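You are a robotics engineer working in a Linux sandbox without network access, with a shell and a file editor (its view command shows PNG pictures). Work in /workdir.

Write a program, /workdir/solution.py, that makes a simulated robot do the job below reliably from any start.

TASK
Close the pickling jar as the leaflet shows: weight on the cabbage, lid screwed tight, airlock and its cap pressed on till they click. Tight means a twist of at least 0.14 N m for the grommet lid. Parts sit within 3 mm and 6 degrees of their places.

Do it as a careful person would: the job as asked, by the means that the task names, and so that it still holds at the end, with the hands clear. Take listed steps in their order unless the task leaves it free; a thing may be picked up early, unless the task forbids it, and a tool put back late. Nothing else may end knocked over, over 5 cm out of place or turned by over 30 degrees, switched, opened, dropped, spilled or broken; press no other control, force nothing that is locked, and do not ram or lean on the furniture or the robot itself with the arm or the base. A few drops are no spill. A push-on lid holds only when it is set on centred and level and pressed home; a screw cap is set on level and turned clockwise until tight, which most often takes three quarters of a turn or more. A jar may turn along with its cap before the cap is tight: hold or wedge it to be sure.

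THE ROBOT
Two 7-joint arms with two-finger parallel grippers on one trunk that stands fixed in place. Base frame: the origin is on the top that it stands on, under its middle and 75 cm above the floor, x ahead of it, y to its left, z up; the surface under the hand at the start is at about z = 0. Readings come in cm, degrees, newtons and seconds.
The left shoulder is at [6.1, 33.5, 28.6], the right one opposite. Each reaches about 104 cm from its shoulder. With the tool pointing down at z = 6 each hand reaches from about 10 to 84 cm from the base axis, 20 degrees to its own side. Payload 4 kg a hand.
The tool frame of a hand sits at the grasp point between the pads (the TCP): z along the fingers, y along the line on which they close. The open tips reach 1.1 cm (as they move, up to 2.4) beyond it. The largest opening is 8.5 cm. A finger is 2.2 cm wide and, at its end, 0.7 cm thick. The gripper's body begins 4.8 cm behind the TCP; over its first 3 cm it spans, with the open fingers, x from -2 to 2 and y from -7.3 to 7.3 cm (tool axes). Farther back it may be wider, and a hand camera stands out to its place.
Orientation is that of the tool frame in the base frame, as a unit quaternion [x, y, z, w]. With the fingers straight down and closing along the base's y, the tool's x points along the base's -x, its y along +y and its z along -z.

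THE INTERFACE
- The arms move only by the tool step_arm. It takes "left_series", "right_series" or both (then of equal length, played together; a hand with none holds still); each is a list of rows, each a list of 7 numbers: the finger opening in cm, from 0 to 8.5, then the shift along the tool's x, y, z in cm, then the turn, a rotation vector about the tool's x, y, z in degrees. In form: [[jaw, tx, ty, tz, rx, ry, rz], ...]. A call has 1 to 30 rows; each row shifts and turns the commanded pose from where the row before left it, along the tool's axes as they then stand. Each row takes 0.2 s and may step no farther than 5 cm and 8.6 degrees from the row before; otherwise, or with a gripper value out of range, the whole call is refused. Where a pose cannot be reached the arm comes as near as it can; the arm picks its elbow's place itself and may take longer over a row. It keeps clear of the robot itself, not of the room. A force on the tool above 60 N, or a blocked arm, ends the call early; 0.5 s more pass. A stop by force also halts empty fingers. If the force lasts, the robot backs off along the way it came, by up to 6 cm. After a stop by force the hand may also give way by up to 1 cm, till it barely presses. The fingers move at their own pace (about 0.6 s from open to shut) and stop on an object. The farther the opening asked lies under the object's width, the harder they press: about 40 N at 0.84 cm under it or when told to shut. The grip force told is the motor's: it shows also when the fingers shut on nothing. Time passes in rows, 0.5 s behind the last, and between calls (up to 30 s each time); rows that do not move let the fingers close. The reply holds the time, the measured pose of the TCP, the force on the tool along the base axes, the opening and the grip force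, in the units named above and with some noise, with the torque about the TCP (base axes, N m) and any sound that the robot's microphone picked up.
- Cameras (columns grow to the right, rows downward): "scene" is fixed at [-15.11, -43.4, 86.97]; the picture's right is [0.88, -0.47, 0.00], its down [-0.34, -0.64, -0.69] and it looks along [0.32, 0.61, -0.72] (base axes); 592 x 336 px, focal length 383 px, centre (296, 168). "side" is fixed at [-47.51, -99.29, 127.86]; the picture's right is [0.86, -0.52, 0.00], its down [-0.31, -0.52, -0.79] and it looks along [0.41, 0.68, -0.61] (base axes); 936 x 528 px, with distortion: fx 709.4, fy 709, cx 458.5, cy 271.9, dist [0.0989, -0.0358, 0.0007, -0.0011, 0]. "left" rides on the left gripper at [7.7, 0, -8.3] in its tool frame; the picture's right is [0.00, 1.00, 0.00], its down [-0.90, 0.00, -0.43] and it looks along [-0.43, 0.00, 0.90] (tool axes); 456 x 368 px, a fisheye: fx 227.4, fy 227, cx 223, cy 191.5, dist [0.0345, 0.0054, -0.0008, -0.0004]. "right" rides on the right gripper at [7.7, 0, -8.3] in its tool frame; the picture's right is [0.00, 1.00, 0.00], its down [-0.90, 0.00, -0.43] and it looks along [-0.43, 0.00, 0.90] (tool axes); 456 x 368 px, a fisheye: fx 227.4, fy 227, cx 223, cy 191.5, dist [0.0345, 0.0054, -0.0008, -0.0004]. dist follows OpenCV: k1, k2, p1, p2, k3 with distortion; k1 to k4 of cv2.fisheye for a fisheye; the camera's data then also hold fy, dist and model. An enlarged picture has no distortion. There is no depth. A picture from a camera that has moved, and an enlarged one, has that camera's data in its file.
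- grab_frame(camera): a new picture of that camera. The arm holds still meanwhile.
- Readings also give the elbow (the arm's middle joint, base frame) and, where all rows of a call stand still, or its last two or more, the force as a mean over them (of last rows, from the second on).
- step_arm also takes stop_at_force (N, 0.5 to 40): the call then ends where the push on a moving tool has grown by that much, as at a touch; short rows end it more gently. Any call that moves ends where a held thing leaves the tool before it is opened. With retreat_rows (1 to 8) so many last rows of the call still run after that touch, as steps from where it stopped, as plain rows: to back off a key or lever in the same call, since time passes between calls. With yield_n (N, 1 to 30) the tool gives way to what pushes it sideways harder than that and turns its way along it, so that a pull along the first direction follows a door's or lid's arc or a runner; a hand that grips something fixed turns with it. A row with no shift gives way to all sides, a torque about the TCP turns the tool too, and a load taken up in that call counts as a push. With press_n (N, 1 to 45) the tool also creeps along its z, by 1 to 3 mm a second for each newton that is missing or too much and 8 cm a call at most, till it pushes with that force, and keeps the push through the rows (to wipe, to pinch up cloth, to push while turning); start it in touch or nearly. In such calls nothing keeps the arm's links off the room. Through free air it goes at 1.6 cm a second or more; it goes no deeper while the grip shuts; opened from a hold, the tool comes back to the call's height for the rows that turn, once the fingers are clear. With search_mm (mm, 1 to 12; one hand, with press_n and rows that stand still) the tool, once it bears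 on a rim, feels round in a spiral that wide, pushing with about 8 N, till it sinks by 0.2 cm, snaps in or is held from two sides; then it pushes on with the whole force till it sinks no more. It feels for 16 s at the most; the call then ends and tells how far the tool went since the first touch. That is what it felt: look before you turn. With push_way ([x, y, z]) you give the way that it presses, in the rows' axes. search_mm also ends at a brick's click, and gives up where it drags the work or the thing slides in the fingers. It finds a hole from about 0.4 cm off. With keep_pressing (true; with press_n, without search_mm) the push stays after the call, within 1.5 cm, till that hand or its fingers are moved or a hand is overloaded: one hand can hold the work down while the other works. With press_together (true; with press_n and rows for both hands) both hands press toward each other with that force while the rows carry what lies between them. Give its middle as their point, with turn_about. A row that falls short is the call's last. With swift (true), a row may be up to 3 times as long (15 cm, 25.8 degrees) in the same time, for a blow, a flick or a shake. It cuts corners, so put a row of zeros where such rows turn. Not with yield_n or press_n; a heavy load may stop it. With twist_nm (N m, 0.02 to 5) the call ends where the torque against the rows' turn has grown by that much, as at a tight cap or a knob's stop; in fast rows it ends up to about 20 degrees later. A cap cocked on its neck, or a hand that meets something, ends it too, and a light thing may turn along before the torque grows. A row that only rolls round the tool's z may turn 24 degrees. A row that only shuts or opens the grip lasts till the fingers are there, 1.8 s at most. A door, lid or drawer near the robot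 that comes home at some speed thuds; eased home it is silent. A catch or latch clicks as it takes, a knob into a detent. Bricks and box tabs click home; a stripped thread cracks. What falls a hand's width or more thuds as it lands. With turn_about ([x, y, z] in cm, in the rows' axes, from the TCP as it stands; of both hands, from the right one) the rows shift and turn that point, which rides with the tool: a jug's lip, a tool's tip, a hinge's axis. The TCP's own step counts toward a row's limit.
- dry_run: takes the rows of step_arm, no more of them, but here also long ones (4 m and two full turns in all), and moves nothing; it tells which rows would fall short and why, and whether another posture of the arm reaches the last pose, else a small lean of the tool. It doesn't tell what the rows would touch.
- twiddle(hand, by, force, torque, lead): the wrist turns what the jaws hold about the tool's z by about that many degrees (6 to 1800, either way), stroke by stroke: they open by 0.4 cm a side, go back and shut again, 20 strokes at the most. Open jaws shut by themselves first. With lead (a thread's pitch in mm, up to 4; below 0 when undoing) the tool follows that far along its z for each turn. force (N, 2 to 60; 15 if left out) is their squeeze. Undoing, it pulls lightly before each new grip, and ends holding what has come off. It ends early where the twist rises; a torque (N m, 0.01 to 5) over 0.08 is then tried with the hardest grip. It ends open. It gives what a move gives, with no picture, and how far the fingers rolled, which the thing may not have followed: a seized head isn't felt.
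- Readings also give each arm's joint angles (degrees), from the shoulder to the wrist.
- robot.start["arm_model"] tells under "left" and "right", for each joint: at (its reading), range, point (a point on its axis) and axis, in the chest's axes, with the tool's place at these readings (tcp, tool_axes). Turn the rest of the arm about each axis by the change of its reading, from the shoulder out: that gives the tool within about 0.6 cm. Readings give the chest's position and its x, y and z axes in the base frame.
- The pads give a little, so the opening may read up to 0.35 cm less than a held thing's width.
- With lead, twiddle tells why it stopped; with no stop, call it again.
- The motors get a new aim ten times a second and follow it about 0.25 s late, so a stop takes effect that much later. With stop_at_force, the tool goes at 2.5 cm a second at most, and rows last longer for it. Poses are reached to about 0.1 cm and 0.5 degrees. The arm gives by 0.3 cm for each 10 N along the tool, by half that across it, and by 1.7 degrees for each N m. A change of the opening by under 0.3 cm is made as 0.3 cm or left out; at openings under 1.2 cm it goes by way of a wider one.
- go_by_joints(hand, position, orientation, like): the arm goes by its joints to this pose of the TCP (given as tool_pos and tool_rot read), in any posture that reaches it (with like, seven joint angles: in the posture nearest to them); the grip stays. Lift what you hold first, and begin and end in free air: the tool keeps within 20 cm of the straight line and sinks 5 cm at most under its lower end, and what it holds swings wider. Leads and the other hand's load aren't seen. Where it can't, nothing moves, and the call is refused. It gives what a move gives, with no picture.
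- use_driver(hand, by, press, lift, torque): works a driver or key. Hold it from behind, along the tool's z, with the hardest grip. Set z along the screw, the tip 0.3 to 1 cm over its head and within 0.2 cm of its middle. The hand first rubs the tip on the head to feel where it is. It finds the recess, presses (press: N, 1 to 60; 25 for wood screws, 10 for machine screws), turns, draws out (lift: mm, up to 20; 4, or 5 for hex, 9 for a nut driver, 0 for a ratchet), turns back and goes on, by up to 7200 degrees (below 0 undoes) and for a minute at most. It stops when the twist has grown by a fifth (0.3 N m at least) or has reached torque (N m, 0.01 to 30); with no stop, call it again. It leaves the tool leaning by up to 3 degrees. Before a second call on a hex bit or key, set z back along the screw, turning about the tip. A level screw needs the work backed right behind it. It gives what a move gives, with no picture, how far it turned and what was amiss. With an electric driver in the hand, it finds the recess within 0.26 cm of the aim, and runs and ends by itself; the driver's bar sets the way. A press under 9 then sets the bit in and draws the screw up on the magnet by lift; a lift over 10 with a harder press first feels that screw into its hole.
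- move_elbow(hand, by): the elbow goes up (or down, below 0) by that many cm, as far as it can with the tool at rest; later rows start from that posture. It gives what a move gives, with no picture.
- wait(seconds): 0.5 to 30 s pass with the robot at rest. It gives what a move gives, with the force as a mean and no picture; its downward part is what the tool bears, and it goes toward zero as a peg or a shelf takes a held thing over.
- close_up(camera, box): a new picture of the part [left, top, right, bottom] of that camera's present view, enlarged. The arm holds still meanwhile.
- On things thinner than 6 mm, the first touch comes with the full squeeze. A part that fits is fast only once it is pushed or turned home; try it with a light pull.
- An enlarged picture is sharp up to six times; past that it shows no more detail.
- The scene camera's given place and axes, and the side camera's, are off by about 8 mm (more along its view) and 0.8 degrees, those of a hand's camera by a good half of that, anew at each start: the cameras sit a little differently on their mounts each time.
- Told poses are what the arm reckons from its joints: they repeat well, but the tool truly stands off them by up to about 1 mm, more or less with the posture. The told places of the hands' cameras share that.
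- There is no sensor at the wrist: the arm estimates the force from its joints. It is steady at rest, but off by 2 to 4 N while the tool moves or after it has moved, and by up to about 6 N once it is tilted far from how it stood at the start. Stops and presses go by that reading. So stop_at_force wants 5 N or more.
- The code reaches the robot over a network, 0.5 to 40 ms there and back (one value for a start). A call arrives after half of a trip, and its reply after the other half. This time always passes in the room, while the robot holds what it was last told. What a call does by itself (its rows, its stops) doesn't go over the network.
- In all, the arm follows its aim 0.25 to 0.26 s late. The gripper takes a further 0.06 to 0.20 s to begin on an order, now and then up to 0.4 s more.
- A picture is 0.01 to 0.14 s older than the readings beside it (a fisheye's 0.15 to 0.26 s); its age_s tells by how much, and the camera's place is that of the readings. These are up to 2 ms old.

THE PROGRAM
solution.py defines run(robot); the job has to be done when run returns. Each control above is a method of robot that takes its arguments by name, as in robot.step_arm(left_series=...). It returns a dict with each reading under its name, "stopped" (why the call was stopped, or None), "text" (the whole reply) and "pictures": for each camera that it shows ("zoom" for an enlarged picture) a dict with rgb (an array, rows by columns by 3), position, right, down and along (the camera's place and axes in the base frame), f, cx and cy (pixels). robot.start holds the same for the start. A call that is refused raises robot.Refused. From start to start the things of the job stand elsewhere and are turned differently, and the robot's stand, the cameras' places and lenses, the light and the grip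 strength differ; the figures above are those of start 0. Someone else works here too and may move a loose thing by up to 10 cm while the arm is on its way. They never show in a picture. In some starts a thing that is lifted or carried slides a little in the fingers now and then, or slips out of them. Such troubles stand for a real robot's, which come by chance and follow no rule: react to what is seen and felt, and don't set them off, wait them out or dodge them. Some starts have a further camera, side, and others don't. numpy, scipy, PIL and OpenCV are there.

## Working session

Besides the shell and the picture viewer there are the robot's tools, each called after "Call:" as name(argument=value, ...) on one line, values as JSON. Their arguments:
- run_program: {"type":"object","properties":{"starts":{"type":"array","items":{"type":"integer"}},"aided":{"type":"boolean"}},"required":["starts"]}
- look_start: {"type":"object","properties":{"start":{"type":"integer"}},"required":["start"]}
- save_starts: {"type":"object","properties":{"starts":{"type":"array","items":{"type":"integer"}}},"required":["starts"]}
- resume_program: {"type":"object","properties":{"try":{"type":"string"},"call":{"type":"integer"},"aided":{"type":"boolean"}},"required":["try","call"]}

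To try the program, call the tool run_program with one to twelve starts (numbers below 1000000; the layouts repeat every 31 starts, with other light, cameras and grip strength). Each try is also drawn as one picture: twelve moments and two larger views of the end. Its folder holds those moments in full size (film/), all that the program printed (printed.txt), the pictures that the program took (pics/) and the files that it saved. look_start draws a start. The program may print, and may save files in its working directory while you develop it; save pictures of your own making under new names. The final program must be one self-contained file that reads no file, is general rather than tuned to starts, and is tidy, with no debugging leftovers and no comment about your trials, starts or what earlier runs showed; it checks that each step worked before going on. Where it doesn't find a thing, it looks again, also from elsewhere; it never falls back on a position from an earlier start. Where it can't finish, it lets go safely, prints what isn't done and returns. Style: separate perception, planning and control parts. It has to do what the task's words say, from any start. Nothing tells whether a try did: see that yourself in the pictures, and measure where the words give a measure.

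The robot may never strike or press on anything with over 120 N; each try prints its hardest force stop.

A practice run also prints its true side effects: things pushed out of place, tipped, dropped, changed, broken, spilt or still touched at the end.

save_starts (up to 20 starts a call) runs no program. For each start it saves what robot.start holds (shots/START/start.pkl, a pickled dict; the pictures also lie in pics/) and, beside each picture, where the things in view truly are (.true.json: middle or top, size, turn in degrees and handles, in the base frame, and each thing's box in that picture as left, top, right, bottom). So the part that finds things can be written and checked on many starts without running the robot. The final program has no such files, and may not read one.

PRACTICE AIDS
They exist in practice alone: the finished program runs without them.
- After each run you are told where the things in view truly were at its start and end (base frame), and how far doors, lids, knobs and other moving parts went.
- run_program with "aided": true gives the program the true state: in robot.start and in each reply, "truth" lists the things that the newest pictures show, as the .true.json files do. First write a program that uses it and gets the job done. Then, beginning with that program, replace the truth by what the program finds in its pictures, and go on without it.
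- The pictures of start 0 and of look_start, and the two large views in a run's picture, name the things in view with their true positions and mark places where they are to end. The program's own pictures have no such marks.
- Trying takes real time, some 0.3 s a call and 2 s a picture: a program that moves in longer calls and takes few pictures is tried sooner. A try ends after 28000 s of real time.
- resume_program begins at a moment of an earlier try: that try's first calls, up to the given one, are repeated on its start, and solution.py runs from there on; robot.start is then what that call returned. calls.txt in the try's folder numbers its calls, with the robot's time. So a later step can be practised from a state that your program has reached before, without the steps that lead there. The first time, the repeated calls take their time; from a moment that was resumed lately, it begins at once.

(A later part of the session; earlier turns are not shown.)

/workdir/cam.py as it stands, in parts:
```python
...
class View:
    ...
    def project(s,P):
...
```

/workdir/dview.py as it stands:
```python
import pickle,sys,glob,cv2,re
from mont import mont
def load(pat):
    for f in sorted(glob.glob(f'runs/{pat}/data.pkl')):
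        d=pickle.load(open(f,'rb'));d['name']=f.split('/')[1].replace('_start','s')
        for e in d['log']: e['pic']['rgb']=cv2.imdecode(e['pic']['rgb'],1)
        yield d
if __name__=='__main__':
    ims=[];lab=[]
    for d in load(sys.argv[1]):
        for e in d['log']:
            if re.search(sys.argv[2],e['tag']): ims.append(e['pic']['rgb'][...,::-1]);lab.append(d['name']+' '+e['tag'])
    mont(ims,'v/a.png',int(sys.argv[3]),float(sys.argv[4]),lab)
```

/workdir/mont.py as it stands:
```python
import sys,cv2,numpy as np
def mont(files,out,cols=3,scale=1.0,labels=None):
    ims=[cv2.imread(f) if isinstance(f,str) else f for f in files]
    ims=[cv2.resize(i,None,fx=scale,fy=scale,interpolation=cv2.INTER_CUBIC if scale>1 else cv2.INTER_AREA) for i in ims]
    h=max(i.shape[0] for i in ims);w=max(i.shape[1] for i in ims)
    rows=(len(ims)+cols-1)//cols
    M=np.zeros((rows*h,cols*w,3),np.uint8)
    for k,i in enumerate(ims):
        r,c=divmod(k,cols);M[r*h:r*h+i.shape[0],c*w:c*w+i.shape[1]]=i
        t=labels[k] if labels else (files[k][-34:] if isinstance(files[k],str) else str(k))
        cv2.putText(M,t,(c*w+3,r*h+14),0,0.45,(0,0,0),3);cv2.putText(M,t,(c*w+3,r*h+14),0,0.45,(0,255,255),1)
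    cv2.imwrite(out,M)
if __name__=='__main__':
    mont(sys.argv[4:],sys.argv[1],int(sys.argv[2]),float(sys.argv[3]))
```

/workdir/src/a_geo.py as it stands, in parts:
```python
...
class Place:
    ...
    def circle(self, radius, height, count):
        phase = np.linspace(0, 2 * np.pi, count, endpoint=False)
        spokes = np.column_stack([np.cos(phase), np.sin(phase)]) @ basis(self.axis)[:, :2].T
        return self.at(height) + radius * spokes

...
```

View /workdir/v/a.png

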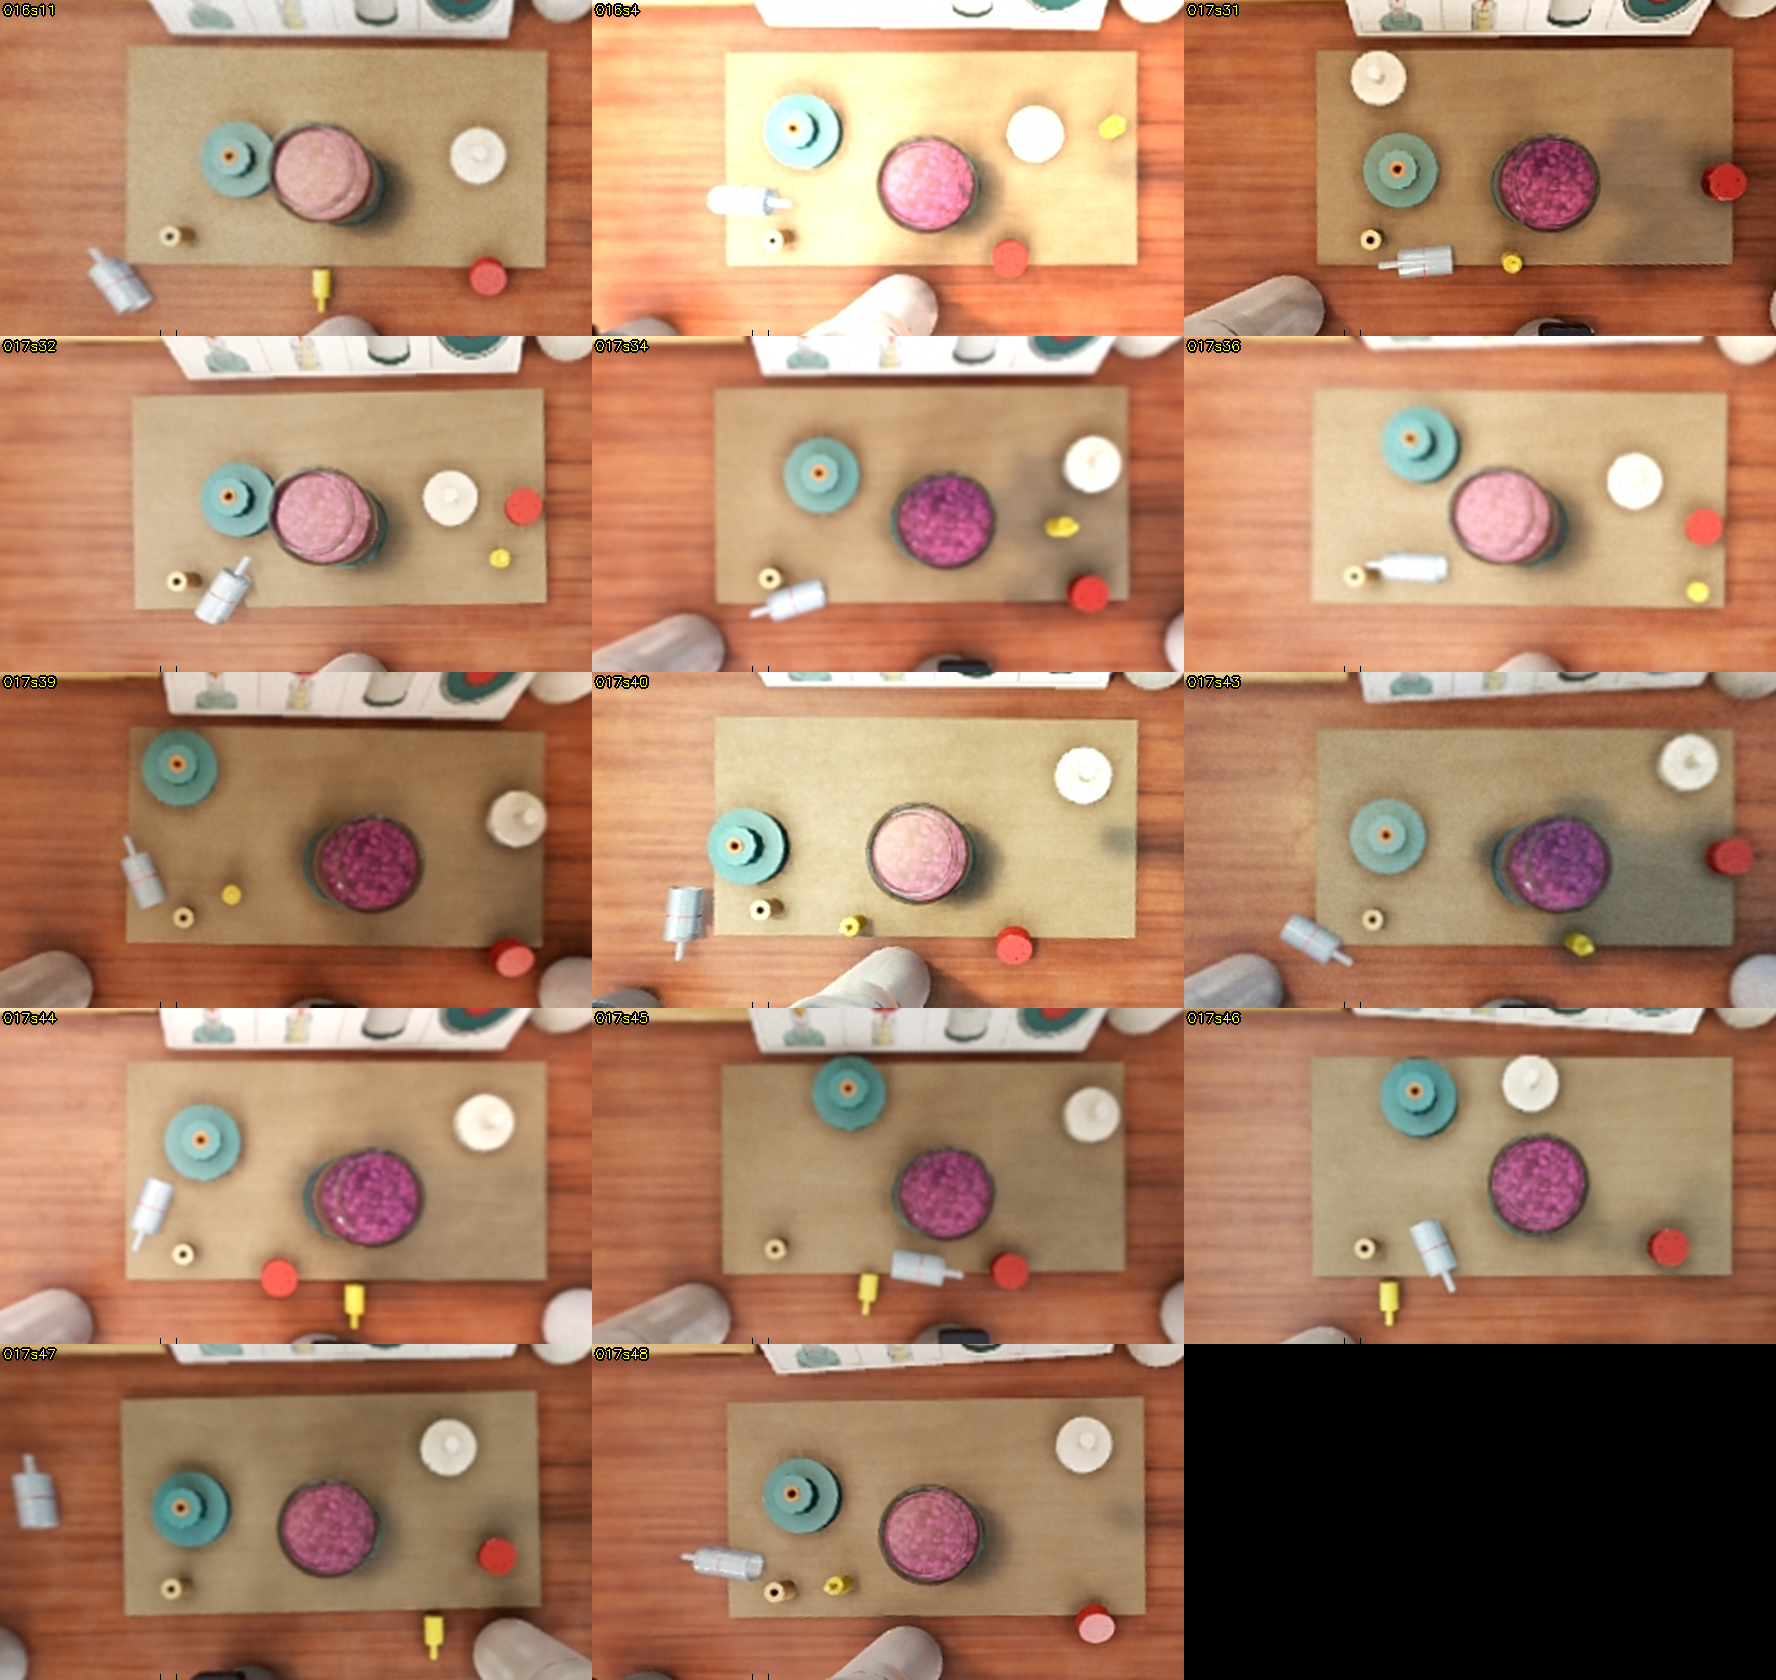

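```bash
cd /workdir
cat > t1.py <<'E'
from dview import *
import numpy as np
from cam import View
rng=np.random.default_rng(0);S={}
for d in load('01[67]*'):
    T=d['truth'];b=np.array(T['pickling board']['centre'])
    for e in d['log']:
        v=View(e['pic']);im=cv2.GaussianBlur(v.rgb,(0,0),1 if e['tag']=='survey' else 2)
        def add(k,P):
            uv=v.project(P).round().astype(int);ok=(uv>=0).all(1)&(uv[:,0]<im.shape[1])&(uv[:,1]<(200 if e['tag']=='survey' else im.shape[0]));S.setdefault(k,[]).append(im[uv[ok,1],uv[ok,0]])
        if e['tag']=='survey':
            add('board',np.c_[b[0]+rng.uniform(-13,13,300),b[1]+rng.uniform(-25,25,300),np.full(300,1.1)])
            add('table',np.c_[b[0]+rng.uniform(-18,13,150),b[1]+rng.choice([-1,1],150)*rng.uniform(27,36,150),np.zeros(150)]);continue
        n=e['tag'].split(' ',1)[1];c=np.array(T[n]['centre']);r={'pickling jar':3,'grommet lid':3.8,'pickle weight':2.8,'airlock cup':1.2,'float bell':.6,'vent cap':1.6}[n]
        a=rng.uniform(0,7,150);q=r*np.sqrt(rng.uniform(.3 if 'lid' in n else 0,1,150));add(n,c+np.c_[q*np.cos(a),q*np.sin(a),np.full(150,2.4 if 'jar' in n else -.3)])
ims=[];lab=[]
for k,s in S.items():
    s=np.vstack(s);f=s.astype(float)+4;m=f.max(1)
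    u=(f[:,0]-f[:,1])/m;w=(f[:,1]-f[:,2])/m
    im=np.full((420,420,3),90,np.uint8)
    for g in np.arange(-.6,.91,.1):
        p=int(168+g*280);cv2.line(im,(p,0),(p,420),(0,0,0) if abs(g)<.01 else(105,)*3,1);p=int(252-g*280);cv2.line(im,(0,p),(420,p),(0,0,0) if abs(g)<.01 else(105,)*3,1)
    for a,b,c in zip(u,w,s): cv2.circle(im,(int(168+a*280),int(252-b*280)),1,tuple(map(int,c[::-1])),-1)
    ims.append(im);lab.append(k)
mont(ims,'v/a.png',4,1,lab)
E
python3 t1.py
```

```text
(no output)
```

View /workdir/v/a.png

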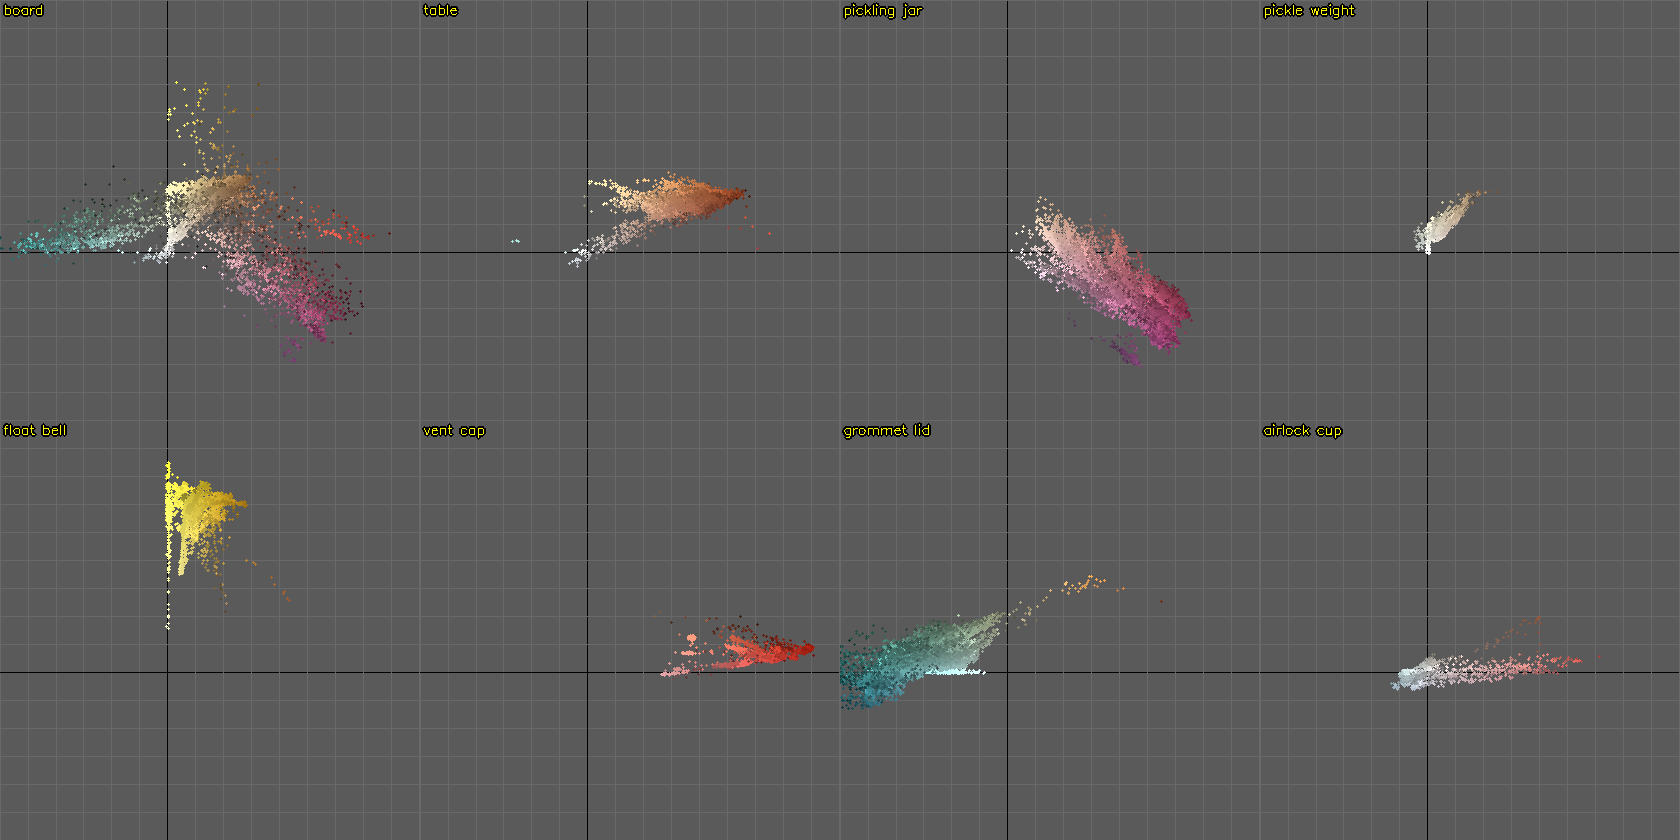

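```bash
cd /workdir && cat > t1.py <<'E'
from dview import *
ims=[];lab=[]
for d in load('017*'):
    e=[e for e in d['log'] if e['tag']=='near pickling jar'][0]
    if len(ims)<8: ims.append(e['pic']['rgb'][...,::-1]);lab.append(d['name'])
for d in load('017*'):
    e=[e for e in d['log'] if e['tag']=='near airlock cup'][0]
    if d['name'][-2:] in('32','36','48','40'): ims.append(e['pic']['rgb'][...,::-1]);lab.append(d['name'])
mont(ims,'v/a.png',4,1,lab)
E
python3 t1.py
```

```text
(no output)
```

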